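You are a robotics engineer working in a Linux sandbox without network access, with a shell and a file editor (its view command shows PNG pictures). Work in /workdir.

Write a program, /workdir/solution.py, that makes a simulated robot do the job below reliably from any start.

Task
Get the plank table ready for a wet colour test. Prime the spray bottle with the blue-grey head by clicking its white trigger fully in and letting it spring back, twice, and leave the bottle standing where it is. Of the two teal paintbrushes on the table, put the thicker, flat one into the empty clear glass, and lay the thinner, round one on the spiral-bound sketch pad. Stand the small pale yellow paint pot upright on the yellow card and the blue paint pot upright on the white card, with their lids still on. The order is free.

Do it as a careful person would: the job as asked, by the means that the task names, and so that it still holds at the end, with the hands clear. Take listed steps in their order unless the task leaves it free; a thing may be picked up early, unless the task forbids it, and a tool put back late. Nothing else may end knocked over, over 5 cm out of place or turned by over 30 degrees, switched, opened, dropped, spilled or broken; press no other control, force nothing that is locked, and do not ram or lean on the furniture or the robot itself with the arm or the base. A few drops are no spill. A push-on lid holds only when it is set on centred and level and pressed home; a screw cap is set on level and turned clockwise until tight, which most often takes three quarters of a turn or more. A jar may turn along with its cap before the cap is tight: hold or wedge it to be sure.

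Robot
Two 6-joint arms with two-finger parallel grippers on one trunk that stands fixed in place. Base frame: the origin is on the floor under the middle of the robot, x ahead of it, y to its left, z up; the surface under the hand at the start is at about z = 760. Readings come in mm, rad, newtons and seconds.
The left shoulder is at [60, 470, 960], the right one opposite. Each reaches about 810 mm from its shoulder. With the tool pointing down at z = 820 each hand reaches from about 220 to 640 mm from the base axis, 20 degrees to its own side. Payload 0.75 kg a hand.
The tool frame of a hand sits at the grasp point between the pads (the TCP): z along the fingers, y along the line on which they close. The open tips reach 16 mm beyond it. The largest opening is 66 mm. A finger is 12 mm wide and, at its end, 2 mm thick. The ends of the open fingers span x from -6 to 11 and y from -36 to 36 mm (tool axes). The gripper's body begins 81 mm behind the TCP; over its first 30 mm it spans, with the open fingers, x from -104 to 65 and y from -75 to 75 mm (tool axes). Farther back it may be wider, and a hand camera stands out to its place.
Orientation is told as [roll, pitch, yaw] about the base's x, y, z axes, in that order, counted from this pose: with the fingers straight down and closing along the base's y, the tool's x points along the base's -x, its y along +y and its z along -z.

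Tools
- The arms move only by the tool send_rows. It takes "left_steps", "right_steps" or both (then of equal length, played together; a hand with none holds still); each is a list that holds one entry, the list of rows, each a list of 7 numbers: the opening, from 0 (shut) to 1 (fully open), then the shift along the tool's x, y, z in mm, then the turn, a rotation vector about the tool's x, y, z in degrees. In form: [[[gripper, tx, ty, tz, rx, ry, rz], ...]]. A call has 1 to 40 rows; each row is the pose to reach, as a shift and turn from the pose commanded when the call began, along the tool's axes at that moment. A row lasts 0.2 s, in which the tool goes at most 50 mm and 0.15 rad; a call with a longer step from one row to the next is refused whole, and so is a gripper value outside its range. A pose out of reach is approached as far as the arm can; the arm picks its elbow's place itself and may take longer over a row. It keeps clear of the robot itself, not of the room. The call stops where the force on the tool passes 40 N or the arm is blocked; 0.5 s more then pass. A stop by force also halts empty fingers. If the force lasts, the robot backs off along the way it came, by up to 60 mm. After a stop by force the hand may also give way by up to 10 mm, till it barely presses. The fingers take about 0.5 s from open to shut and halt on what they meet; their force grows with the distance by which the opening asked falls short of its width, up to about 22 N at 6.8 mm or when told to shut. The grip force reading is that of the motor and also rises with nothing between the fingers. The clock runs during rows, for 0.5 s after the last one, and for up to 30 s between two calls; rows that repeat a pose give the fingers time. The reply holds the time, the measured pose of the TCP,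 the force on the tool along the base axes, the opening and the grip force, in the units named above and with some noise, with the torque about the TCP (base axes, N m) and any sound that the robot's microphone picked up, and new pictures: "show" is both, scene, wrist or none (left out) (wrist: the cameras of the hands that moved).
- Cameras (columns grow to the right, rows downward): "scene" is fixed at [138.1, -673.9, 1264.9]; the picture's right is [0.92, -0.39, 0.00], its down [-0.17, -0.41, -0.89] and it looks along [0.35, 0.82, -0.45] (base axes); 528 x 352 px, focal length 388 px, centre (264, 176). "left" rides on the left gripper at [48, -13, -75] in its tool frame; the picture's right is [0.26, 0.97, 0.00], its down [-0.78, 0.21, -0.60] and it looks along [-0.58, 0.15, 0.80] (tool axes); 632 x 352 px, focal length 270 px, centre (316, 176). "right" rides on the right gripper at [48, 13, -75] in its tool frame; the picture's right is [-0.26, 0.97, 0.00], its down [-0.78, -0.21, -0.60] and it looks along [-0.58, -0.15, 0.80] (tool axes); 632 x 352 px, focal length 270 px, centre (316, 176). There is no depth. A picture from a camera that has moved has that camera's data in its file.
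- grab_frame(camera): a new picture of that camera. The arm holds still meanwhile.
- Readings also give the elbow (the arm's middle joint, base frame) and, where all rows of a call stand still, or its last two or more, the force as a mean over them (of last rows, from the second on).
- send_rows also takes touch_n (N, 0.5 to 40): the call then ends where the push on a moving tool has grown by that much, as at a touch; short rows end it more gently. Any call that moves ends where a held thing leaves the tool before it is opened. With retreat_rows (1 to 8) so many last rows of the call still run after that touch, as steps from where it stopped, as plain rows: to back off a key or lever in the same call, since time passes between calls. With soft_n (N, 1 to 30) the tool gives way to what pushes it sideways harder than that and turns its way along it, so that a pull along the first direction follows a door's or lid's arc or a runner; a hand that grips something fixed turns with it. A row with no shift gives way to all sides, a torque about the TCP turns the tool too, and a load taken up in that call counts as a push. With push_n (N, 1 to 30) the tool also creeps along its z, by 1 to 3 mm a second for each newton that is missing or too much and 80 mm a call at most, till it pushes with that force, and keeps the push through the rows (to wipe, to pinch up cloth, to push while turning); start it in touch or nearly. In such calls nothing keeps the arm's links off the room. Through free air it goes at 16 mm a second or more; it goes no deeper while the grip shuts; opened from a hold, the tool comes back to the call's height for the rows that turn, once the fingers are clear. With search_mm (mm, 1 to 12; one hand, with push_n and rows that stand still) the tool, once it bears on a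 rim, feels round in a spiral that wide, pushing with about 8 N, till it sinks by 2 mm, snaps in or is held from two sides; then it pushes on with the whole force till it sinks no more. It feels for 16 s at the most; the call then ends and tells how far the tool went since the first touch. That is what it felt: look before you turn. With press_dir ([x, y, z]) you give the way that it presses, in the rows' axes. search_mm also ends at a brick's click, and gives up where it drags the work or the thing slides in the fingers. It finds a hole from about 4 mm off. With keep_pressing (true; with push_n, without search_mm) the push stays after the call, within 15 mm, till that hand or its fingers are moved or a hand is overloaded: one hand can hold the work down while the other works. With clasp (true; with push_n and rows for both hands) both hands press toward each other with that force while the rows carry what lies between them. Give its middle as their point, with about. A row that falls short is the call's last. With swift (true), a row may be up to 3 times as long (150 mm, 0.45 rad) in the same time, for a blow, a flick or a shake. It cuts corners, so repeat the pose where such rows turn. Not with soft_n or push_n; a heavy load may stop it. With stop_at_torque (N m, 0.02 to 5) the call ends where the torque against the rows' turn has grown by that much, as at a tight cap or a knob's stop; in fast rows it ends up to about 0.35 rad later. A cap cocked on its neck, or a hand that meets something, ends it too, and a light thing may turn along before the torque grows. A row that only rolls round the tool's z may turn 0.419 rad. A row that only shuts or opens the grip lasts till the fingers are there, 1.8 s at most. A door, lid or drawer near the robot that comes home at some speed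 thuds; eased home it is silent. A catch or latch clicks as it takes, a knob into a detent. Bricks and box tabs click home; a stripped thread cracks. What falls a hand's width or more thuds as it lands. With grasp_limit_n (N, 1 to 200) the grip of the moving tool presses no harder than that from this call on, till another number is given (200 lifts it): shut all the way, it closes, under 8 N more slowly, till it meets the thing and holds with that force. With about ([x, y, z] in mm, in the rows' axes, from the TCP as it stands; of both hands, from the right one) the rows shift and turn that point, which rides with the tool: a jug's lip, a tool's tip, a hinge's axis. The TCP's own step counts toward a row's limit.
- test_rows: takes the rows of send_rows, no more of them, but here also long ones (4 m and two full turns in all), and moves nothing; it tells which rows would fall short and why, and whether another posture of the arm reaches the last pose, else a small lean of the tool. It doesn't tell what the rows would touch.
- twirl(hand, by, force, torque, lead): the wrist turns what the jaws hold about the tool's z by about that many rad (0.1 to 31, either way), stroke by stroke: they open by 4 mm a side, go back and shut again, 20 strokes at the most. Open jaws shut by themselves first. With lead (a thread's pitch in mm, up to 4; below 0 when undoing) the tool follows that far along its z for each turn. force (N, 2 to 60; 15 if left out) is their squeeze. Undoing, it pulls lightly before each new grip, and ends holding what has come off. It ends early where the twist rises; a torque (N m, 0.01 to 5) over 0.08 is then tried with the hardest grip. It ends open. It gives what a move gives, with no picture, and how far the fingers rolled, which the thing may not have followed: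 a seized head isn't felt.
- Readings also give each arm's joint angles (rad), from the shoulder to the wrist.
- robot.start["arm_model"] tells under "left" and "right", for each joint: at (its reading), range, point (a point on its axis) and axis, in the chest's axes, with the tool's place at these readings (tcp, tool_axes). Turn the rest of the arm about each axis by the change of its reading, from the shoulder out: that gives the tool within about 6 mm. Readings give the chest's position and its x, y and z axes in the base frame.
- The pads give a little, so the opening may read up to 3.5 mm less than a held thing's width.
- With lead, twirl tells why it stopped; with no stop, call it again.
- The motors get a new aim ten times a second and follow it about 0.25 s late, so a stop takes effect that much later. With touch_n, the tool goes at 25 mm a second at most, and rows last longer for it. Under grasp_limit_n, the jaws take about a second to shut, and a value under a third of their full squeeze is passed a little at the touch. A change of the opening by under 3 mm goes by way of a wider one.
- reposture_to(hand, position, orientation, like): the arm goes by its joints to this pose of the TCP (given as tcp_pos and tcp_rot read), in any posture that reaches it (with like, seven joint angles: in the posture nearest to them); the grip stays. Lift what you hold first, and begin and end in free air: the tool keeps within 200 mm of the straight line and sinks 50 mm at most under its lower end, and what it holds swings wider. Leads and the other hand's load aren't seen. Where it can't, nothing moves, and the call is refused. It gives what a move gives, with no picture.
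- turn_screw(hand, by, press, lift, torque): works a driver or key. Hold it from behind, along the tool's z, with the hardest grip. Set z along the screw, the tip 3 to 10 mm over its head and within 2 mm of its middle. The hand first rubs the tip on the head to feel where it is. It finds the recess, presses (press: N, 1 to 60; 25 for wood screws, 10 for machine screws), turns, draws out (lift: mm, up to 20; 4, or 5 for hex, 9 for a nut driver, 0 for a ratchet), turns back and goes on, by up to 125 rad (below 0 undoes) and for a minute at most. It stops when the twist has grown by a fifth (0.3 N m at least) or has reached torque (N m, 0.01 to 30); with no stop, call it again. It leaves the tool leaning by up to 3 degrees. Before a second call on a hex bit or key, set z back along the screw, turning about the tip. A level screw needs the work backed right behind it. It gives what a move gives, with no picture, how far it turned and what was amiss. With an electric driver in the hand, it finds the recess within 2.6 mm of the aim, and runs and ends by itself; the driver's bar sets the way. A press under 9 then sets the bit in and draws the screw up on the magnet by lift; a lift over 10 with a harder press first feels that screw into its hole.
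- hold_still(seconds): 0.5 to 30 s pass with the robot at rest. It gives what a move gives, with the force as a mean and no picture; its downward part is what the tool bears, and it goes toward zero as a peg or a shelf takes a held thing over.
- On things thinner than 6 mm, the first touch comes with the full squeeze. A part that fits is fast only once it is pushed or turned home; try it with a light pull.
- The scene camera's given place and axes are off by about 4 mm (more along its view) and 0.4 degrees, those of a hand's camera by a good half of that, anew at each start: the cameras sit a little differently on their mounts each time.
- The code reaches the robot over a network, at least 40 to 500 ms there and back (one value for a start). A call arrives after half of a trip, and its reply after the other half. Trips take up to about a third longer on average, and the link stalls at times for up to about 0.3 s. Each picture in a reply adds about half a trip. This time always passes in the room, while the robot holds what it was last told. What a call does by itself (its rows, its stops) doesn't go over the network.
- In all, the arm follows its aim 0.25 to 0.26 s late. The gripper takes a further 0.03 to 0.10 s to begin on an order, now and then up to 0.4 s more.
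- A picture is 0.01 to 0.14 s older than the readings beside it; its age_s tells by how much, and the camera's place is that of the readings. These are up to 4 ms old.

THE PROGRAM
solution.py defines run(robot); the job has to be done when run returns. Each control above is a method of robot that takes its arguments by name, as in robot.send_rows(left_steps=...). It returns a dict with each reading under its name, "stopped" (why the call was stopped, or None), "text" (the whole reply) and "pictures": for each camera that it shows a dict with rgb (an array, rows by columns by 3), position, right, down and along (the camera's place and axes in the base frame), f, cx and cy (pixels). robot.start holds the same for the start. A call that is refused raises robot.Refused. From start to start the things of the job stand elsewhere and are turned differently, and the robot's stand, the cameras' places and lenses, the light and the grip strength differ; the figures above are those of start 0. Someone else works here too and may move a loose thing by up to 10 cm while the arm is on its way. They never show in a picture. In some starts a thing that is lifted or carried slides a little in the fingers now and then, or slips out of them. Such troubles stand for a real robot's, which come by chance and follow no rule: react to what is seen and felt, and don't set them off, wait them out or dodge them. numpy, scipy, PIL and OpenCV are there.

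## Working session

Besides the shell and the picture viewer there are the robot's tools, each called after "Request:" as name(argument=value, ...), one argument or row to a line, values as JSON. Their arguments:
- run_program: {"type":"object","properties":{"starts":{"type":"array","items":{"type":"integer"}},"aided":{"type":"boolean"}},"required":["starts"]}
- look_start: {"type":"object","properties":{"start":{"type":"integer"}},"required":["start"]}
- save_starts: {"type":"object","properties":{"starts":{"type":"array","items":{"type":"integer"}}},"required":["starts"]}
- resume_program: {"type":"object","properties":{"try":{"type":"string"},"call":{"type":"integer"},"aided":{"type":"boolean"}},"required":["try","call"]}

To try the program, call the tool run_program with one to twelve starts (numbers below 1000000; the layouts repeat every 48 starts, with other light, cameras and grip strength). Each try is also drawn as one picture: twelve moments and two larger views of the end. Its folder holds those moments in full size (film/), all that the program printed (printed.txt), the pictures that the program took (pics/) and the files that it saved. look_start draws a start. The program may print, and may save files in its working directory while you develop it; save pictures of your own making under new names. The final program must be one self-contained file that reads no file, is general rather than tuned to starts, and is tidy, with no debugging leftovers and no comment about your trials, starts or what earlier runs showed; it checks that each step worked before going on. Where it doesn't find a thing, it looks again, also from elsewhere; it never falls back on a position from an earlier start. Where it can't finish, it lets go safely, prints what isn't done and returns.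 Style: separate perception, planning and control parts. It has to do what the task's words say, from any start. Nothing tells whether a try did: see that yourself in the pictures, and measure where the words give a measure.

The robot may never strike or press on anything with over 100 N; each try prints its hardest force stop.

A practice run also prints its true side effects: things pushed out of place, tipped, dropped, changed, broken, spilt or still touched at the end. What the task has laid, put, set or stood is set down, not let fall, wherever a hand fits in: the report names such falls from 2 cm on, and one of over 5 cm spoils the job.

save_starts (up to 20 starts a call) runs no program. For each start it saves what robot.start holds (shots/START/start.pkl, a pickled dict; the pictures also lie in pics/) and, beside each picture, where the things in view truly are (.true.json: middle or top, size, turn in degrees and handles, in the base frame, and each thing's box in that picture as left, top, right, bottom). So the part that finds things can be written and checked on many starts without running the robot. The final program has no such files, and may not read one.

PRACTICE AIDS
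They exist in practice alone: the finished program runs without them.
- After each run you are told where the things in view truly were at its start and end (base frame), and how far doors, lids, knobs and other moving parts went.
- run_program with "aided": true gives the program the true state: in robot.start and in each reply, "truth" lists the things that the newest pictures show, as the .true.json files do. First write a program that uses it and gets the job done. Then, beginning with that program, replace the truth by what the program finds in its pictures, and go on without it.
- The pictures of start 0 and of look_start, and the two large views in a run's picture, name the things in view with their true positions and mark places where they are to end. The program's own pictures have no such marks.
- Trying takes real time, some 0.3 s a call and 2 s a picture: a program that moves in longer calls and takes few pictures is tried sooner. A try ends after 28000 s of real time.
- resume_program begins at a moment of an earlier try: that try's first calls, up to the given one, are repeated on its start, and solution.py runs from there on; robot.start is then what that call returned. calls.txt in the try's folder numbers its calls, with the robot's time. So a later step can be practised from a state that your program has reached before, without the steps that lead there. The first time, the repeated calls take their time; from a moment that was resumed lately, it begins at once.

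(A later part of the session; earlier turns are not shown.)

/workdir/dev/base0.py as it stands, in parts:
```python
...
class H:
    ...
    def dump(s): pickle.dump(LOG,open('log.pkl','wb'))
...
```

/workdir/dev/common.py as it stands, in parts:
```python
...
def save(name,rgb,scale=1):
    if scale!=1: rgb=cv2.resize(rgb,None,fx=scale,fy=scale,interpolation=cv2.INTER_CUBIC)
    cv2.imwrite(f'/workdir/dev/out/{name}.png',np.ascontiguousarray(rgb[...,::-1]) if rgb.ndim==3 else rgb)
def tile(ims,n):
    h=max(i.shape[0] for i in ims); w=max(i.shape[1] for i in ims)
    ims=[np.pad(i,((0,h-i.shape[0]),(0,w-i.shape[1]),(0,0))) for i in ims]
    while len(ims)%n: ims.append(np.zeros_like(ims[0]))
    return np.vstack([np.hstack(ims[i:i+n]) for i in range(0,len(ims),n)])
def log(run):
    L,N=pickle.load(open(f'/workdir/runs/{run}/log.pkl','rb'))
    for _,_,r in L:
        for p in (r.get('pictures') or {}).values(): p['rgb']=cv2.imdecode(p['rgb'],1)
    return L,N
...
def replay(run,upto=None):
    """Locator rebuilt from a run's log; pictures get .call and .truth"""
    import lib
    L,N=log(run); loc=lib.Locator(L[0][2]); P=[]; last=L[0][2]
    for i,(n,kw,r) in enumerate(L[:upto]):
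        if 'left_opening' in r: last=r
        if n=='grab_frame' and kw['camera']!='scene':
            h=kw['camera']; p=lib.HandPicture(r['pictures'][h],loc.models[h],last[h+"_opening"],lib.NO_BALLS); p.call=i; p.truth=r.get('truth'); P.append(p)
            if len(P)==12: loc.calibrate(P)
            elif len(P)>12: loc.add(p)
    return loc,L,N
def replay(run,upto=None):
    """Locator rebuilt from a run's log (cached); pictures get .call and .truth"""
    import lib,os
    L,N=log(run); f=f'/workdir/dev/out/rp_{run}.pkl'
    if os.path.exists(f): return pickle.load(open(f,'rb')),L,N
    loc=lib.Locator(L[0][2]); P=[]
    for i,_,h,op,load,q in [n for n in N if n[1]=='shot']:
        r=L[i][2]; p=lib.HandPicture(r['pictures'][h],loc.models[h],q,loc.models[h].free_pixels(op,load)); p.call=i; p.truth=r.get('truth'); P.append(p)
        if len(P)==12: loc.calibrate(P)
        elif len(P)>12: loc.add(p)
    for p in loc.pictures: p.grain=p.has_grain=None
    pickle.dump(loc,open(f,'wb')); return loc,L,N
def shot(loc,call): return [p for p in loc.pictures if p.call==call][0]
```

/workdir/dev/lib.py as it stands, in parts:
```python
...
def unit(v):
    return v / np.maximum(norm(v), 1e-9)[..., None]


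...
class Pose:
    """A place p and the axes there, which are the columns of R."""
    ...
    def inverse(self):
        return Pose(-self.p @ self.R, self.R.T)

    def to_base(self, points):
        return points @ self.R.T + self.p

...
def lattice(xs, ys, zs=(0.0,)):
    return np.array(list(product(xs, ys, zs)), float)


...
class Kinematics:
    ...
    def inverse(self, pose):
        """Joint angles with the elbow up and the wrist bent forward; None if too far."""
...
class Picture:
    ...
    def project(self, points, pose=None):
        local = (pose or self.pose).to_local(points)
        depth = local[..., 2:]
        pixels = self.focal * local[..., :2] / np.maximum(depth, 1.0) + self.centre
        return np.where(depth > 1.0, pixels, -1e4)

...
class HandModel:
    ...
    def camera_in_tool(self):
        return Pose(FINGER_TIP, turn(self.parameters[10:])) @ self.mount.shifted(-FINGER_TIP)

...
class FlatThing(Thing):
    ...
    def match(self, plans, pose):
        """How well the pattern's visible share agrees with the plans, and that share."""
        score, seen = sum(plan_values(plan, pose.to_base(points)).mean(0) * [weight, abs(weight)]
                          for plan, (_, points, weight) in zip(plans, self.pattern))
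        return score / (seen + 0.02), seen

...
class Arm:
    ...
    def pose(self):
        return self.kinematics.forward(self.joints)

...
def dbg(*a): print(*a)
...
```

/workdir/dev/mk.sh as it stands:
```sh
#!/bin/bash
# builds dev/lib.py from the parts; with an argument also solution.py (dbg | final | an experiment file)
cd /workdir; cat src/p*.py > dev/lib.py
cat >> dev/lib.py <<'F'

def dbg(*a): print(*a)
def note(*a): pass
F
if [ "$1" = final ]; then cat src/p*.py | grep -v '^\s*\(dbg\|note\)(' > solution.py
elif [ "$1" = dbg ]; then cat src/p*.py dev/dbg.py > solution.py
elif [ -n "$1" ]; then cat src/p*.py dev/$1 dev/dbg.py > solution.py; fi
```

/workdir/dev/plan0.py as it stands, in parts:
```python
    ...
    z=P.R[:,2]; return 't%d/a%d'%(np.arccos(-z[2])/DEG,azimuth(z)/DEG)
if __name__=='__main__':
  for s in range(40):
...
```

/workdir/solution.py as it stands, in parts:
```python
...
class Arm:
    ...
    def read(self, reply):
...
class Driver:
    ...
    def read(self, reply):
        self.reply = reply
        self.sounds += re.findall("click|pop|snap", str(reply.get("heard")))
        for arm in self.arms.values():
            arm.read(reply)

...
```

View /workdir/runs/022_start22/film.png

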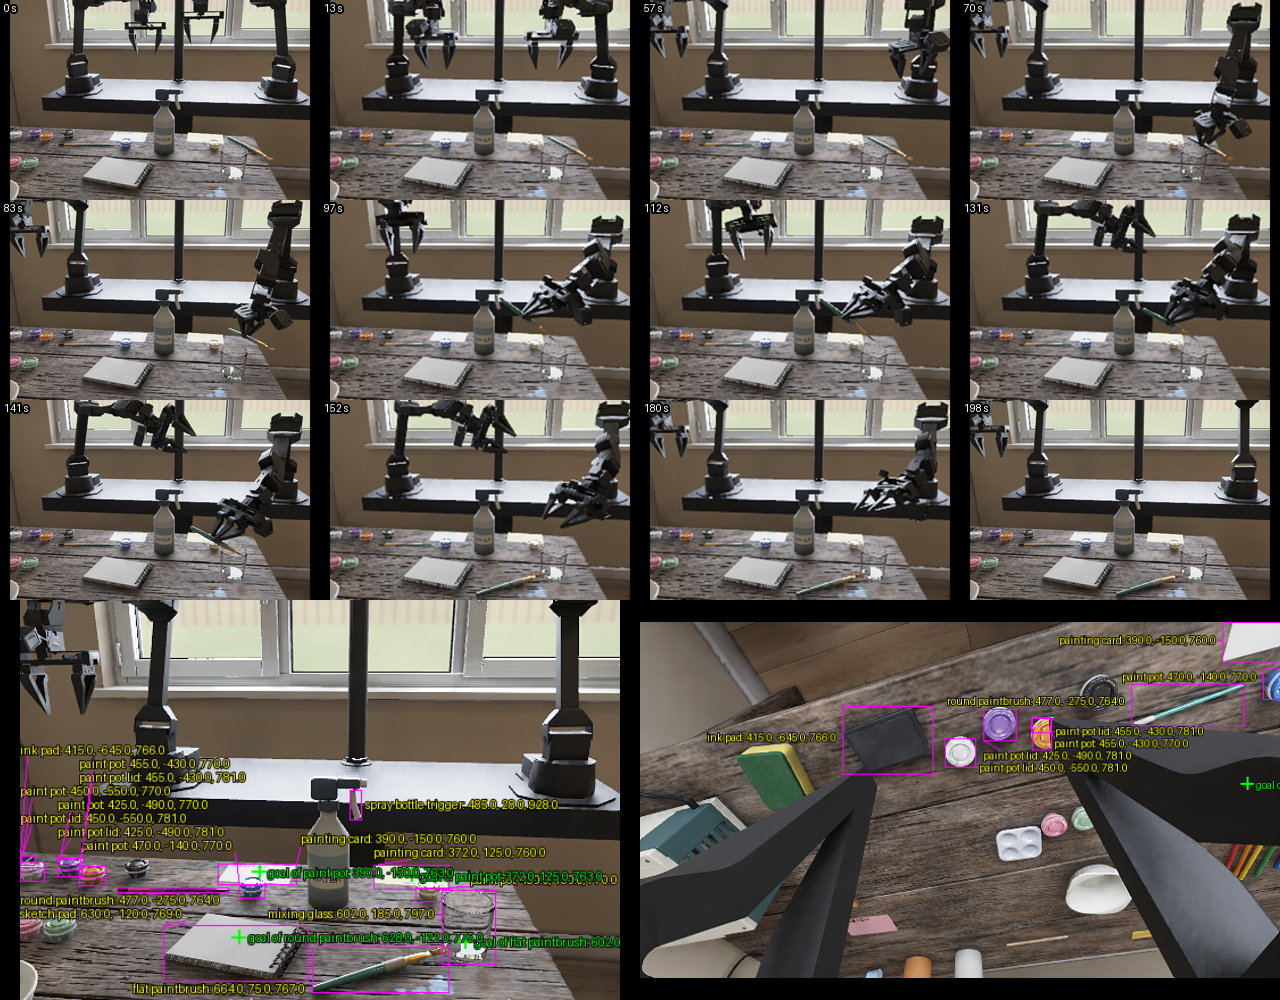

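```bash
cd /workdir/dev; ./mk.sh dbg; python -c "import ast;ast.parse(open('../solution.py').read())"; timeout 500 python plan0.py | grep -c NONE
```

```text
0
```

Request:
run_program(
  starts=[26,27,29,30,31,33,36,39],
)

```text
start 26: the program ran to its end; ended at 449 s after 161 calls; force stops 0; side effects: none; picture: runs/023_start26/film.png
truly, at the start (base frame, mm): spray bottle trigger middle [485.0, 78.0, 928.0], turned to -0.0 degrees (shut 0.0, open 20.0); flat paintbrush middle [424.0, 306.0, 767.0], turned -145.0 degrees; mixing glass middle [600.0, 119.0, 797.0], turned 65.0 degrees; round paintbrush middle [453.0, -230.0, 764.0], turned 143.0 degrees; sketch pad middle [559.0, -182.0, 769.0], turned -180.0 degrees; paint pot middle [450.0, 200.0, 770.0], turned 90.0 degrees; painting card middle [390.0, 180.0, 760.0], turned 90.0 degrees; paint pot middle [470.0, -90.0, 770.0], turned 90.0 degrees; painting card middle [390.0, -100.0, 760.0], turned 90.0 degrees; water spray bottle middle [485.0, 51.0, 864.0], turned 90.0 degrees; paint pot lid middle [450.0, 200.0, 781.0], turned 90.0 degrees; paint pot lid middle [470.0, -90.0, 781.0], turned 90.0 degrees; paint pot lid middle [420.0, -315.0, 781.0], turned -69.0 degrees; paint pot middle [420.0, -315.0, 770.0], turned -69.0 degrees; top page middle [560.0, -180.0, 772.0], turned to -0.0 degrees (shut 0.0, open 182.0); paint pot lid middle [455.0, -380.0, 781.0], turned -136.0 degrees
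truly, at the end (base frame, mm): spray bottle trigger middle [484.0, 77.0, 928.0], turned to -0.0 degrees (shut 0.0, open 20.0); flat paintbrush middle [608.0, 89.0, 848.0], turned -76.0 degrees; mixing glass middle [600.0, 119.0, 797.0], turned 65.0 degrees; round paintbrush middle [555.0, -180.0, 776.0], turned -134.0 degrees; sketch pad middle [558.0, -183.0, 769.0], turned 180.0 degrees; paint pot middle [389.0, 178.0, 771.0], turned 92.0 degrees; painting card middle [390.0, 180.0, 760.0], turned 90.0 degrees; paint pot middle [391.0, -101.0, 771.0], turned 90.0 degrees; painting card middle [390.0, -100.0, 760.0], turned 90.0 degrees; paint pot lid middle [450.0, -500.0, 781.0], turned 90.0 degrees; paint pot lid middle [425.0, -440.0, 781.0], turned 157.0 degrees; ink pad middle [415.0, -595.0, 766.0], turned 94.0 degrees; paint pot middle [425.0, -440.0, 770.0], turned 157.0 degrees; paint pot lid middle [455.0, -380.0, 781.0], turned -136.0 degrees; paint pot middle [455.0, -380.0, 770.0], turned -136.0 degrees; paint pot lid middle [420.0, -315.0, 781.0], turned -69.0 degrees
truly, parts that move: spray bottle trigger turns from 0 (shut) to 20 (open) degrees: -0 at the start, -0 to 20 on the way, -0 at the end; top page turns from 0 (shut) to 182 (open) degrees: -0 at the start, -0 to -0 on the way, -0 at the end
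All steps are done.
cpu 91.2

start 27: the program ran to its end; ended at 692 s after 226 calls; force stops 0; side effects: none; picture: runs/023_start27/film.png
truly, at the start (base frame, mm): spray bottle trigger middle [485.0, 78.0, 928.0], turned to -0.0 degrees (shut 0.0, open 20.0); flat paintbrush middle [442.0, 307.0, 767.0], turned 166.0 degrees; mixing glass middle [686.0, 260.0, 797.0], turned -41.0 degrees; round paintbrush middle [400.0, -224.0, 764.0], turned 156.0 degrees; sketch pad middle [559.0, -182.0, 769.0], turned -180.0 degrees; paint pot middle [450.0, 200.0, 770.0], turned 90.0 degrees; painting card middle [390.0, 180.0, 760.0], turned 90.0 degrees; paint pot middle [470.0, -90.0, 770.0], turned 90.0 degrees; painting card middle [379.0, -70.0, 760.0], turned 90.0 degrees; paint pot lid middle [470.0, -90.0, 781.0], turned 90.0 degrees; water spray bottle middle [485.0, 51.0, 864.0], turned 90.0 degrees; paint pot lid middle [420.0, -315.0, 781.0], turned -69.0 degrees; paint pot middle [420.0, -315.0, 770.0], turned -69.0 degrees; top page middle [560.0, -180.0, 772.0], turned to -0.0 degrees (shut 0.0, open 182.0); paint pot lid middle [450.0, 200.0, 781.0], turned 90.0 degrees; paint pot lid middle [455.0, -380.0, 781.0], turned -136.0 degrees
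truly, at the end (base frame, mm): spray bottle trigger middle [485.0, 80.0, 928.0], turned to -0.0 degrees (shut 0.0, open 20.0); flat paintbrush middle [716.0, 267.0, 847.0], turned 17.0 degrees; mixing glass middle [686.0, 260.0, 797.0], turned -41.0 degrees; round paintbrush middle [555.0, -179.0, 776.0], turned 134.0 degrees; sketch pad middle [559.0, -182.0, 769.0], turned -180.0 degrees; paint pot middle [392.0, 174.0, 771.0], turned 90.0 degrees; painting card middle [394.0, 177.0, 760.0], turned 90.0 degrees; paint pot middle [381.0, -69.0, 771.0], turned 105.0 degrees; painting card middle [379.0, -70.0, 760.0], turned 90.0 degrees; paint pot lid middle [450.0, -500.0, 781.0], turned 90.0 degrees; paint pot lid middle [425.0, -440.0, 781.0], turned 157.0 degrees; ink pad middle [415.0, -595.0, 766.0], turned 94.0 degrees; paint pot middle [450.0, -500.0, 770.0], turned 90.0 degrees; paint pot middle [425.0, -440.0, 770.0], turned 157.0 degrees; paint pot lid middle [455.0, -380.0, 781.0], turned -136.0 degrees; paint pot middle [455.0, -380.0, 770.0], turned -136.0 degrees
truly, parts that move: spray bottle trigger turns from 0 (shut) to 20 (open) degrees: -0 at the start, -0 to 20 on the way, -0 at the end; top page turns from 0 (shut) to 182 (open) degrees: -0 at the start, -0 to -0 on the way, -0 at the end; sharpener crank turns from 0 (shut) to 360 (open) degrees: 0 at the start, 0 to 0 on the way, 0 at the end
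Setback in the step to put the flat brush into the glass: the flat brush cannot be made out in the fingers.
All steps are done.
cpu 113.9

start 29: the program ran to its end; ended at 464 s after 162 calls; force stops 0; side effects: none; picture: runs/023_start29/film.png
truly, at the start (base frame, mm): spray bottle trigger middle [485.0, 78.0, 928.0], turned to -0.0 degrees (shut 0.0, open 20.0); flat paintbrush middle [399.0, 291.0, 767.0], turned -10.0 degrees; mixing glass middle [674.0, 157.0, 797.0], turned 173.0 degrees; round paintbrush middle [404.0, -247.0, 764.0], turned 165.0 degrees; sketch pad middle [629.0, -112.0, 769.0], turned -85.0 degrees; paint pot middle [450.0, 200.0, 770.0], turned 90.0 degrees; painting card middle [390.0, 180.0, 760.0], turned 90.0 degrees; paint pot middle [470.0, -90.0, 770.0], turned 90.0 degrees; painting card middle [376.0, -73.0, 760.0], turned 79.0 degrees; water spray bottle middle [485.0, 51.0, 864.0], turned 90.0 degrees; paint pot lid middle [470.0, -90.0, 781.0], turned 90.0 degrees; paint pot lid middle [450.0, 200.0, 781.0], turned 90.0 degrees; paint pot lid middle [420.0, -315.0, 781.0], turned -69.0 degrees; paint pot middle [420.0, -315.0, 770.0], turned -69.0 degrees; top page middle [626.0, -111.0, 772.0], turned to -0.0 degrees (shut 0.0, open 182.0); paint pot lid middle [455.0, -380.0, 781.0], turned -136.0 degrees
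truly, at the end (base frame, mm): spray bottle trigger middle [482.0, 78.0, 928.0], turned to -0.0 degrees (shut 0.0, open 20.0); flat paintbrush middle [695.0, 134.0, 848.0], turned -47.0 degrees; mixing glass middle [674.0, 157.0, 797.0], turned 173.0 degrees; round paintbrush middle [625.0, -116.0, 776.0], turned -132.0 degrees; sketch pad middle [631.0, -113.0, 769.0], turned -85.0 degrees; paint pot middle [390.0, 176.0, 771.0], turned 92.0 degrees; painting card middle [390.0, 180.0, 760.0], turned 90.0 degrees; paint pot middle [377.0, -74.0, 771.0], turned 96.0 degrees; painting card middle [376.0, -73.0, 760.0], turned 79.0 degrees; paint pot lid middle [450.0, -500.0, 781.0], turned 90.0 degrees; paint pot lid middle [425.0, -440.0, 781.0], turned 157.0 degrees; ink pad middle [415.0, -595.0, 766.0], turned 94.0 degrees; paint pot middle [450.0, -500.0, 770.0], turned 90.0 degrees; paint pot middle [425.0, -440.0, 770.0], turned 157.0 degrees; paint pot lid middle [455.0, -380.0, 781.0], turned -136.0 degrees; paint pot middle [455.0, -380.0, 770.0], turned -136.0 degrees
truly, parts that move: spray bottle trigger turns from 0 (shut) to 20 (open) degrees: -0 at the start, -0 to 20 on the way, -0 at the end; top page turns from 0 (shut) to 182 (open) degrees: -0 at the start, -0 to -0 on the way, -0 at the end; shavings drawer slides from 0 (shut) to 48 (open) mm: 0 at the start, 0 to 0 on the way, 0 at the end
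All steps are done.
cpu 89.4

start 30: the program ran to its end; ended at 488 s after 175 calls; force stops 0; side effects: none; picture: runs/023_start30/film.png
truly, at the start (base frame, mm): spray bottle trigger middle [485.0, 78.0, 928.0], turned to -0.0 degrees (shut 0.0, open 20.0); flat paintbrush middle [489.0, 280.0, 767.0], turned -168.0 degrees; mixing glass middle [641.0, 113.0, 797.0], turned 39.0 degrees; round paintbrush middle [453.0, -230.0, 764.0], turned 150.0 degrees; sketch pad middle [639.0, -161.0, 769.0], turned 88.0 degrees; paint pot middle [450.0, 200.0, 770.0], turned 90.0 degrees; painting card middle [390.0, 180.0, 760.0], turned 90.0 degrees; paint pot middle [470.0, -90.0, 770.0], turned 90.0 degrees; painting card middle [390.0, -100.0, 760.0], turned 90.0 degrees; paint pot lid middle [450.0, 200.0, 781.0], turned 90.0 degrees; water spray bottle middle [485.0, 51.0, 864.0], turned 90.0 degrees; paint pot lid middle [470.0, -90.0, 781.0], turned 90.0 degrees; paint pot lid middle [420.0, -315.0, 781.0], turned -69.0 degrees; paint pot middle [420.0, -315.0, 770.0], turned -69.0 degrees
truly, at the end (base frame, mm): spray bottle trigger middle [478.0, 79.0, 928.0], turned to -0.0 degrees (shut 0.0, open 20.0); flat paintbrush middle [656.0, 86.0, 848.0], turned -60.0 degrees; mixing glass middle [641.0, 113.0, 797.0], turned 39.0 degrees; round paintbrush middle [640.0, -165.0, 776.0], turned -138.0 degrees; sketch pad middle [639.0, -161.0, 769.0], turned 88.0 degrees; paint pot middle [391.0, 176.0, 771.0], turned 96.0 degrees; painting card middle [390.0, 180.0, 760.0], turned 90.0 degrees; paint pot middle [396.0, -94.0, 771.0], turned 93.0 degrees; painting card middle [398.0, -92.0, 760.0], turned 90.0 degrees; paint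 pot lid middle [450.0, -500.0, 781.0], turned 90.0 degrees; paint pot lid middle [425.0, -440.0, 781.0], turned 157.0 degrees; ink pad middle [415.0, -595.0, 766.0], turned 94.0 degrees; paint pot middle [450.0, -500.0, 770.0], turned 90.0 degrees; paint pot middle [425.0, -440.0, 770.0], turned 157.0 degrees; paint pot lid middle [455.0, -380.0, 781.0], turned -136.0 degrees; paint pot middle [455.0, -380.0, 770.0], turned -136.0 degrees
truly, parts that move: spray bottle trigger turns from 0 (shut) to 20 (open) degrees: -0 at the start, -0 to 20 on the way, -0 at the end; top page turns from 0 (shut) to 182 (open) degrees: -0 at the start, -0 to -0 on the way, -0 at the end
All steps are done.
cpu 94.1

start 31: the program ran to its end; ended at 440 s after 160 calls; force stops 0; side effects: none; picture: runs/023_start31/film.png
truly, at the start (base frame, mm): spray bottle trigger middle [485.0, 78.0, 928.0], turned to -0.0 degrees (shut 0.0, open 20.0); flat paintbrush middle [434.0, 266.0, 767.0], turned -9.0 degrees; mixing glass middle [640.0, 166.0, 797.0], turned -37.0 degrees; round paintbrush middle [398.0, -219.0, 764.0], turned 166.0 degrees; sketch pad middle [605.0, -163.0, 769.0], turned -23.0 degrees; paint pot middle [450.0, 200.0, 770.0], turned 90.0 degrees; painting card middle [390.0, 180.0, 760.0], turned 90.0 degrees; paint pot middle [470.0, -90.0, 770.0], turned 90.0 degrees; painting card middle [390.0, -100.0, 760.0], turned 90.0 degrees; paint pot lid middle [450.0, 200.0, 781.0], turned 90.0 degrees; water spray bottle middle [485.0, 51.0, 864.0], turned 90.0 degrees; paint pot lid middle [470.0, -90.0, 781.0], turned 90.0 degrees; paint pot lid middle [420.0, -315.0, 781.0], turned -69.0 degrees; paint pot middle [420.0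, -315.0, 770.0], turned -69.0 degrees
truly, at the end (base frame, mm): spray bottle trigger middle [484.0, 73.0, 928.0], turned to -0.0 degrees (shut 0.0, open 20.0); flat paintbrush middle [654.0, 138.0, 848.0], turned -61.0 degrees; mixing glass middle [640.0, 166.0, 797.0], turned -37.0 degrees; round paintbrush middle [597.0, -171.0, 776.0], turned 111.0 degrees; sketch pad middle [600.0, -165.0, 769.0], turned -24.0 degrees; paint pot middle [390.0, 179.0, 771.0], turned 94.0 degrees; painting card middle [390.0, 180.0, 760.0], turned 90.0 degrees; paint pot middle [392.0, -99.0, 771.0], turned 105.0 degrees; painting card middle [390.0, -100.0, 760.0], turned 90.0 degrees; paint pot lid middle [450.0, -500.0, 781.0], turned 90.0 degrees; paint pot lid middle [425.0, -440.0, 781.0], turned 157.0 degrees; paint pot middle [450.0, -500.0, 770.0], turned 90.0 degrees; ink pad middle [415.0, -595.0, 766.0], turned 94.0 degrees; paint pot middle [425.0, -440.0, 770.0], turned 157.0 degrees; paint pot lid middle [455.0, -380.0, 781.0], turned -136.0 degrees; paint pot middle [455.0, -380.0, 770.0], turned -136.0 degrees
truly, parts that move: spray bottle trigger turns from 0 (shut) to 20 (open) degrees: -0 at the start, -0 to 20 on the way, -0 at the end; top page turns from 0 (shut) to 182 (open) degrees: -0 at the start, -0 to -0 on the way, -0 at the end; sharpener crank turns from 0 (shut) to 360 (open) degrees: 0 at the start, 0 to 0 on the way, 0 at the end
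All steps are done.
cpu 84.6

start 33: the program ran to its end; ended at 498 s after 161 calls; force stops 0; side effects: none; picture: runs/023_start33/film.png
truly, at the start (base frame, mm): spray bottle trigger middle [485.0, 78.0, 928.0], turned to -0.0 degrees (shut 0.0, open 20.0); flat paintbrush middle [571.0, 298.0, 767.0], turned 6.0 degrees; mixing glass middle [587.0, 203.0, 797.0], turned -57.0 degrees; round paintbrush middle [540.0, -282.0, 764.0], turned 81.0 degrees; sketch pad middle [589.0, -71.0, 769.0], turned -96.0 degrees; paint pot middle [450.0, 200.0, 770.0], turned 90.0 degrees; painting card middle [373.0, 210.0, 760.0], turned 87.0 degrees; paint pot middle [470.0, -90.0, 770.0], turned 90.0 degrees; painting card middle [390.0, -100.0, 760.0], turned 90.0 degrees; water spray bottle middle [485.0, 51.0, 864.0], turned 90.0 degrees; paint pot lid middle [470.0, -90.0, 781.0], turned 90.0 degrees; paint pot lid middle [450.0, 200.0, 781.0], turned 90.0 degrees; paint pot lid middle [420.0, -315.0, 781.0], turned -69.0 degrees; top page middle [587.0, -69.0, 772.0], turned to -0.0 degrees (shut 0.0, open 182.0); paint pot middle [420.0, -315.0, 770.0], turned -69.0 degrees; paint pot lid middle [455.0, -380.0, 781.0], turned -136.0 degrees
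truly, at the end (base frame, mm): spray bottle trigger middle [482.0, 76.0, 928.0], turned to -0.0 degrees (shut 0.0, open 20.0); flat paintbrush middle [602.0, 176.0, 848.0], turned -61.0 degrees; mixing glass middle [587.0, 203.0, 797.0], turned -57.0 degrees; round paintbrush middle [579.0, -71.0, 776.0], turned 38.0 degrees; sketch pad middle [589.0, -71.0, 769.0], turned -96.0 degrees; paint pot middle [373.0, 209.0, 771.0], turned 87.0 degrees; painting card middle [374.0, 209.0, 760.0], turned 87.0 degrees; paint pot middle [391.0, -100.0, 771.0], turned 90.0 degrees; painting card middle [390.0, -100.0, 760.0], turned 90.0 degrees; paint pot lid middle [450.0, -500.0, 781.0], turned 90.0 degrees; paint pot lid middle [425.0, -440.0, 781.0], turned 157.0 degrees; paint pot middle [450.0, -500.0, 770.0], turned 90.0 degrees; paint pot middle [425.0, -440.0, 770.0], turned 157.0 degrees; ink pad middle [415.0, -595.0, 766.0], turned 94.0 degrees; paint pot lid middle [455.0, -380.0, 781.0], turned -136.0 degrees; paint pot middle [455.0, -380.0, 770.0], turned -136.0 degrees
truly, parts that move: spray bottle trigger turns from 0 (shut) to 20 (open) degrees: -0 at the start, -0 to 20 on the way, -0 at the end; top page turns from 0 (shut) to 182 (open) degrees: -0 at the start, -0 to -0 on the way, -0 at the end; sharpener crank turns from 0 (shut) to 360 (open) degrees: 0 at the start, 0 to 0 on the way, 0 at the end; shavings drawer slides from 0 (shut) to 48 (open) mm: 0 at the start, 0 to 0 on the way, 0 at the end
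All steps are done.
cpu 88.4

start 36: the program ran to its end; ended at 460 s after 163 calls; force stops 0; side effects: none; picture: runs/023_start36/film.png
truly, at the start (base frame, mm): spray bottle trigger middle [535.0, 28.0, 928.0], turned to -0.0 degrees (shut 0.0, open 20.0); flat paintbrush middle [570.0, 251.0, 767.0], turned 36.0 degrees; mixing glass middle [724.0, 255.0, 797.0], turned -19.0 degrees; round paintbrush middle [503.0, -280.0, 764.0], turned 143.0 degrees; sketch pad middle [609.0, -232.0, 769.0], turned -180.0 degrees; paint pot middle [500.0, 150.0, 770.0], turned 90.0 degrees; painting card middle [421.0, 95.0, 760.0], turned 92.0 degrees; paint pot middle [520.0, -140.0, 770.0], turned 90.0 degrees; painting card middle [440.0, -150.0, 760.0], turned 90.0 degrees; water spray bottle middle [535.0, 1.0, 864.0], turned 90.0 degrees; paint pot lid middle [520.0, -140.0, 781.0], turned 90.0 degrees; paint pot lid middle [470.0, -365.0, 781.0], turned -69.0 degrees; paint pot lid middle [500.0, 150.0, 781.0], turned 90.0 degrees; paint pot middle [470.0, -365.0, 770.0], turned -69.0 degrees; top page middle [610.0, -230.0, 772.0], turned to -0.0 degrees (shut 0.0, open 182.0); paint pot lid middle [505.0, -430.0, 781.0], turned -136.0 degrees
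truly, at the end (base frame, mm): spray bottle trigger middle [531.0, 27.0, 928.0], turned to -0.0 degrees (shut 0.0, open 20.0); flat paintbrush middle [755.0, 261.0, 848.0], turned 15.0 degrees; mixing glass middle [724.0, 255.0, 797.0], turned -19.0 degrees; round paintbrush middle [605.0, -226.0, 776.0], turned -134.0 degrees; sketch pad middle [608.0, -233.0, 769.0], turned 180.0 degrees; paint pot middle [422.0, 95.0, 771.0], turned 62.0 degrees; painting card middle [421.0, 95.0, 760.0], turned 92.0 degrees; paint pot middle [442.0, -151.0, 771.0], turned 89.0 degrees; painting card middle [440.0, -150.0, 760.0], turned 90.0 degrees; paint pot lid middle [475.0, -490.0, 781.0], turned 157.0 degrees; paint pot middle [475.0, -490.0, 770.0], turned 157.0 degrees; paint pot lid middle [500.0, -550.0, 781.0], turned 90.0 degrees; paint pot middle [500.0, -550.0, 770.0], turned 90.0 degrees; paint pot lid middle [505.0, -430.0, 781.0], turned -136.0 degrees; ink pad middle [465.0, -645.0, 766.0], turned 94.0 degrees; paint pot lid middle [470.0, -365.0, 781.0], turned -69.0 degrees
truly, parts that move: spray bottle trigger turns from 0 (shut) to 20 (open) degrees: -0 at the start, -0 to 20 on the way, -0 at the end; top page turns from 0 (shut) to 182 (open) degrees: -0 at the start, -0 to -0 on the way, -0 at the end; sharpener crank turns from 0 (shut) to 360 (open) degrees: 0 at the start, 0 to 0 on the way, 0 at the end
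All steps are done.
cpu 86.2

start 39: the program ran to its end; ended at 462 s after 168 calls; force stops 0; side effects: none; picture: runs/023_start39/film.png
truly, at the start (base frame, mm): spray bottle trigger middle [535.0, 28.0, 928.0], turned to -0.0 degrees (shut 0.0, open 20.0); flat paintbrush middle [602.0, 260.0, 767.0], turned 166.0 degrees; mixing glass middle [666.0, 80.0, 797.0], turned -69.0 degrees; round paintbrush middle [448.0, -310.0, 764.0], turned 167.0 degrees; sketch pad middle [695.0, -202.0, 769.0], turned -90.0 degrees; paint pot middle [500.0, 150.0, 770.0], turned 90.0 degrees; painting card middle [427.0, 39.0, 760.0], turned -89.0 degrees; paint pot middle [520.0, -140.0, 770.0], turned 90.0 degrees; painting card middle [444.0, -127.0, 760.0], turned -94.0 degrees; paint pot lid middle [500.0, 150.0, 781.0], turned 90.0 degrees; water spray bottle middle [535.0, 1.0, 864.0], turned 90.0 degrees; paint pot lid middle [520.0, -140.0, 781.0], turned 90.0 degrees; paint pot lid middle [470.0, -365.0, 781.0], turned -69.0 degrees; paint pot middle [470.0, -365.0, 770.0], turned -69.0 degrees
truly, at the end (base frame, mm): spray bottle trigger middle [532.0, 28.0, 928.0], turned to -0.0 degrees (shut 0.0, open 20.0); flat paintbrush middle [681.0, 52.0, 848.0], turned -59.0 degrees; mixing glass middle [666.0, 80.0, 797.0], turned -69.0 degrees; round paintbrush middle [688.0, -204.0, 776.0], turned -136.0 degrees; sketch pad middle [695.0, -202.0, 769.0], turned -90.0 degrees; paint pot middle [429.0, 37.0, 771.0], turned 46.0 degrees; painting card middle [427.0, 39.0, 760.0], turned -89.0 degrees; paint pot middle [446.0, -130.0, 771.0], turned 107.0 degrees; painting card middle [444.0, -127.0, 760.0], turned -93.0 degrees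; paint pot lid middle [475.0, -490.0, 781.0], turned 157.0 degrees; paint pot middle [475.0, -490.0, 770.0], turned 157.0 degrees; paint pot lid middle [500.0, -550.0, 781.0], turned 90.0 degrees; paint pot middle [500.0, -550.0, 770.0], turned 90.0 degrees; paint pot lid middle [505.0, -430.0, 781.0], turned -136.0 degrees; paint pot lid middle [470.0, -365.0, 781.0], turned -69.0 degrees; ink pad middle [465.0, -645.0, 766.0], turned 94.0 degrees
truly, parts that move: spray bottle trigger turns from 0 (shut) to 20 (open) degrees: -0 at the start, -0 to 20 on the way, -0 at the end; top page turns from 0 (shut) to 182 (open) degrees: -0 at the start, -0 to -0 on the way, -0 at the end; sharpener crank turns from 0 (shut) to 360 (open) degrees: 0 at the start, 0 to 0 on the way, 0 at the end; shavings drawer slides from 0 (shut) to 48 (open) mm: 0 at the start, 0 to 0 on the way, 0 at the end
All steps are done.
cpu 85.1
```

```bash
cd /workdir/runs; for s in 26 27 29 30 31 33 36 39; do echo -n "$s: "; grep '      bottle' 023_start$s/dbg.txt | awk '{gsub(/[\[\]]/," "); printf "%s,%s/%s ", $3,$4,$5}' | awk '{print $1,$(NF-3),$(NF-2),$(NF-1),$NF}'; grep 'pressed' 023_start$s/dbg.txt | awk '{printf "%s/%s ",$3,$4}'; grep 'aloft' 023_start$s/dbg.txt | sed 's/  */ /g; s/aloft//' | tr '\n' ' '; echo; done; grep -A22 '===== stand the blue' 023_start30/dbg.txt | head -1; grep -A45 '===== stand the blue' 023_start30/dbg.txt | grep 'move \|grasped\|set down\|found white' | cut -c1-150 | tail -14
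```

```text
26: 484.2,44.1/90 536.8,-126.8/57 345.8,25.8/169 483.5,44.5/91 534.,-127.5/55
49.7/23.1 49.5/22.7 [125]  [-2.6 0.6] 0.38 [137]  [286. 35.8 -0.9] 0.53 [159]  [286.5 35.8 -1.2] 0.54 
27: 482.5,37.2/86 484.,42.8/89 531.,-133./-10 483.5,40.2/88 395.,-69.5/200
50.0/22.1 49.5/22.5 [141]  [-12.4 90.2] 0.06 [153]  [52. 62. 0.] 0.0 [155]  [ 0. 42. 0.] 0.0 [167]  [-11.6 -18.4] 0.29 [175]  [-24.4 -18.8] 0.35 [184]  [29.8 33.8] 0.27 [192]  [-0.2 0. ] 0.41 [204]  [15.5 36.8 -3.8] 0.58 [224]  [15.5 36.5 -3.8] 0.58 
29: 488.,37.2/88 618.,-101./320 407.5,14./169 486.4,39.9/92 599.2,-95.5/300
49.5/22.6 49.2/22.6 [124]  [4.9 0.6] 0.43 [138]  [317. 35.5 -3.1] 0.59 [160]  [317. 35.5 -3.1] 0.6 
30: 472.8,44.4/86 471.8,49.9/96 381.,-53.9/155 337.2,31.5/168 471.8,50.2/97
49.8/22.6 48.6/20.8 [132]  [-7.3 -7.3] 0.39 [139]  [ 0. -0.6] 0.42 [153]  [303.5 36.5 -4.4] 0.49 [172]  [305. 35.5 -5. ] 0.57 
31: 483.4,33.5/88 483.6,30.1/90 386.8,-70./-94 483.5,30.4/90 594.6,-125.5/-21
49.4/22.6 49.4/22.9 [124]  [2.1 2.1] 0.45 [138]  [296.2 34. 0.9] 0.6 [158]  [301.2 36.2 -2.8] 0.51 
33: 489.,31.6/89 486.9,31./93 615.1,-58.2/-53 487.,30.2/93 612.9,-60.8/-52
49.7/19.2 49.3/22.8 [126]  [ 0.4 -0.6] 0.48 [140]  [299. 38.2 0.6] 0.56 [158]  [300.5 37.2 -2.8] 0.51 
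36: 537.8,-9./86 533.8,-11.4/91 556.,-183./182 533.2,-11.8/92 565.1,-184./110
49.5/18.9 49.7/19.6 [124]  [2.4 0. ] 0.42 [140]  [15.8 34.5 -5.6] 0.53 [160]  [15.5 34.8 0.6] 0.59 
39: 531.8,-14.1/78 528.5,-12.5/92 411.,-106.5/-66 527.8,-12.9/91 425.,-131.1/161
49.7/22.3 49.5/22.6 [130]  [-0.9 -1.1] 0.37 [146]  [301. 34.8 -0.3] 0.5 [165]  [301.5 34. -2.8] 0.55 
[65] ===== stand the blue pot on the white card
[76]   move right [460.1 -79.4 810.5] err [-0.1 -0.2 -1. ] open 37.9
[77]   move right [385.1 -90.  809.6] err [3.  0.6 2.7] open 37.9
[79]   move right [380.7 -90.9 777.1] err [-1.4 -0.3 -3.7] open 37.9
[80]   move right [381.8 -90.  779.4] err [-0.4  0.7 -1.4] open 37.9
[81]   move right [381.5 -90.2 775.2] err [-0.6  0.5  1.3] open 37.9
[81]   set down [-0.6  0.5  0.3] 37.9
[83]   move right [380.4 -90.7 843.9] err [-1.4 -0.6 -1.4] open 65.5
[84]   move right [ 372.5 -156.4  852.1] err [0.5 1.8 2.1] open 65.5
[85]   found white card (array([390. , -82.5, 760. ]), 90, 'moved', array([7., 9., 0.]))
[87]   move right [ 420.5 -208.8  831.2] err [-2.2 -1.  -4. ] open 65.5
[89]   move right [ 441.9 -218.6  804.6] err [-0.3 -0.2  0.5] open 65.5
[92]   move right [ 456.4 -226.3  780.3] err [ 1.6 -0.7  1.3] open 24.8
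[93]   move right [ 455.  -225.5  778.2] err [ 0.2  0.1 -0.7] open 24.8
[94]   move right [ 456.3 -224.4  777.9] err [-0.6  2.4  3.3] open 25.2
```

```bash
cd /workdir/dev; python - <<'F'
from common import *
import re
L,N=log('023_start27')
c=[int(re.match(r'\[(\d+)',l).group(1)) for l in open('../runs/023_start27/dbg.txt') if 'aloft' in l]
print(c)
ims=[]
for i in c[:4]:
    n,kw,r=L[i]; ims.append(r['pictures'][kw['camera']]['rgb'])
save('a',tile(ims,2),0.75)
F
```

```text
[141, 153, 155, 167, 175, 184, 192, 204, 224]
```

View /workdir/dev/out/a.png

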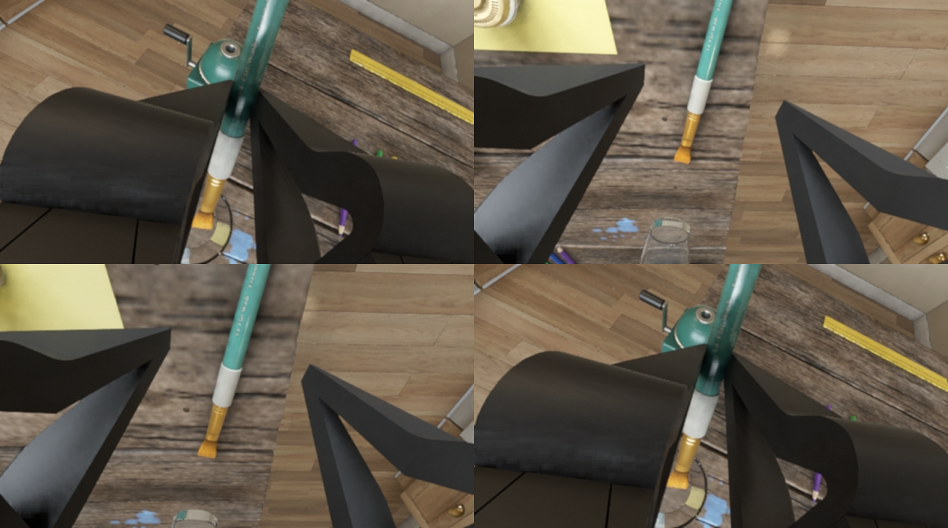

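```bash
cd /workdir/dev; cat > inh.py <<'F'
import sys,re,glob,os
from common import *
import lib
from lib import *
lib.dbg=lambda *a:None
def cases():
    f='out/inhand.pkl'; C=pickle.load(open(f,'rb')) if os.path.exists(f) else {}
    for run in sorted(glob.glob('../runs/02[0-9]_*')+glob.glob('../runs/03[0-9]_*')):
        run=run.split('/')[-1]
        if run in C or not os.path.exists(f'../runs/{run}/log.pkl'): continue
        L,N=log(run); C[run]=[]
        shots=[n for n in N if n[1]=='shot' and 9<n[3]<13]
        if not shots: continue
        loc,L,N=replay(run); first=None; last=-99
        for n in shots:
            load=n[4][:13,:3]; p=shot(loc,n[0])
            ex=unit(load[-1]-load[0]); ey=np.array([0,1.,0]); 
            g=[i for i,(nm,kw,r) in enumerate(L[:n[0]]) if r.get('left_opening',0)>20][-1]
            if g!=last:
                ey=ey*np.sign(np.cross(ex,ey)[2]*-1); R=np.column_stack([ex,ey,np.cross(ex,ey)]); first=Pose(load[0]+130*ex-7*R[:,2],R); last=g
            C[run].append((n[0],p,first,loc.table))
        os.remove(f'out/rp_{run}.pkl')
    pickle.dump(C,open(f,'wb'))
    return [(run,*c) for run in C for c in C[run]]
def strip(p,held):
    tool=p.pose@p.model.camera_in_tool().inverse()
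    pts=lattice(np.arange(-160,30,.25),np.arange(-9,9,.5),[7]).reshape(-1,36,3)
    uv=p.project((tool@held).to_base(pts)).astype(np.float32)
    return cv2.remap(np.uint8(p.rgb),uv[...,0].T.copy(),uv[...,1].T.copy(),cv2.INTER_LINEAR)
if __name__=='__main__':
    ims=[]
    for run,call,p,held,table in cases():
        s=strip(p,held); s=np.hstack([np.zeros((36,130,3),np.uint8),s])
        for x in (-130,-67,-36): s[:5,130+4*(x+160)]=(255,0,0); s[-5:,130+4*(x+160)]=(255,0,0)
        cv2.putText(s,run.replace('start','')+'/%d'%call,(2,22),0,.5,(255,255,255),1); ims.append(s)
        print(run,call,held.p,held.R[:,0].round(2),p.wood_colour)
    save('a',np.vstack(ims))
F
timeout 560 python inh.py | cut -c1-120
```

```text
020_start12 125 [16.3 -0.  14.6] [ 1. -0.  0.] [102.8  89.8  81.1]
020_start15 132 [ 7.9 -0.  16. ] [ 1.  -0.  -0.3] [110.7  93.2  81.1]
020_start15 139 [ 7.9 -0.  16. ] [ 1.  -0.  -0.3] [109.6  92.3  80.1]
020_start17 124 [18.8 -0.  15.1] [ 1. -0.  0.] [98.1 88.4 81.6]
020_start17 133 [18.8 -0.  15.1] [ 1. -0.  0.] [111.3 100.7  93.1]
020_start22 128 [19.  -0.  15.4] [ 1. -0.  0.] [75.7 60.5 51.9]
020_start22 137 [19.  -0.  15.4] [ 1. -0.  0.] [69.2 55.6 47.3]
020_start22 145 [19.  -0.  15.4] [ 1. -0.  0.] [77.3 61.7 52.5]
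020_start23 128 [-11.1   0.   15. ] [-1.  0.  0.] [100.6  89.4  80.9]
020_start24 126 [-12.4   0.   16.6] [-1.  0.  0.] [114.2 102.1  92.2]
022_start15 37 [17.9 -0.  15. ] [ 1.  -0.  -0.3] [121.2 100.5  85.9]
022_start15 44 [17.9 -0.  15. ] [ 1.  -0.  -0.3] [112.4  93.4  80.2]
022_start15 74 [ 6.  -0.  16.9] [ 1. -0.  0.] [111.   93.2  80.8]
022_start15 81 [ 6.  -0.  16.9] [ 1. -0.  0.] [117.2  98.3  85.4]
022_start22 37 [15.9 -0.  20. ] [ 1.  -0.   0.3] [81.6 65.8 56.6]
022_start22 45 [15.9 -0.  20. ] [ 1.  -0.   0.3] [78.2 62.7 53.9]
023_start26 125 [18.9 -0.  16. ] [ 1. -0.  0.] [105.2  90.3  79.1]
023_start27 141 [20.1 -0.  15.6] [ 1. -0.  0.] [40.9 38.1 35.1]
023_start27 167 [22.5 -0.  17.6] [ 1. -0.  0.] [62.  55.5 48.9]
023_start27 175 [22.5 -0.  17.6] [ 1. -0.  0.] [115.2 100.3  85.8]
023_start27 184 [22.5 -0.  17.6] [ 1. -0.  0.] [112.8  99.7  83.3]
023_start27 192 [22.5 -0.  17.6] [ 1. -0.  0.] [103.7  89.7  75.5]
023_start29 124 [-12.1   0.   15.8] [-1.  0.  0.] [101.1  90.4  84.6]
023_start30 132 [19.  -0.  15.3] [ 1. -0.  0.] [110.2 103.7  96. ]
023_start30 139 [19.  -0.  15.3] [ 1. -0.  0.] [110.4 104.7  97.8]
023_start31 124 [-10.3   0.   18.4] [-1.  0.  0.] [108.2  93.   80.2]
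023_start33 126 [-12.4  -0.   17.1] [-1.  0.  0.] [82.  69.8 61.4]
023_start36 124 [-12.9   0.   20.7] [-1.   0.   0.3] [120.7 104.5  93.2]
023_start39 130 [20. -0. 18.] [ 1. -0.  0.] [111.   95.   80.9]
```

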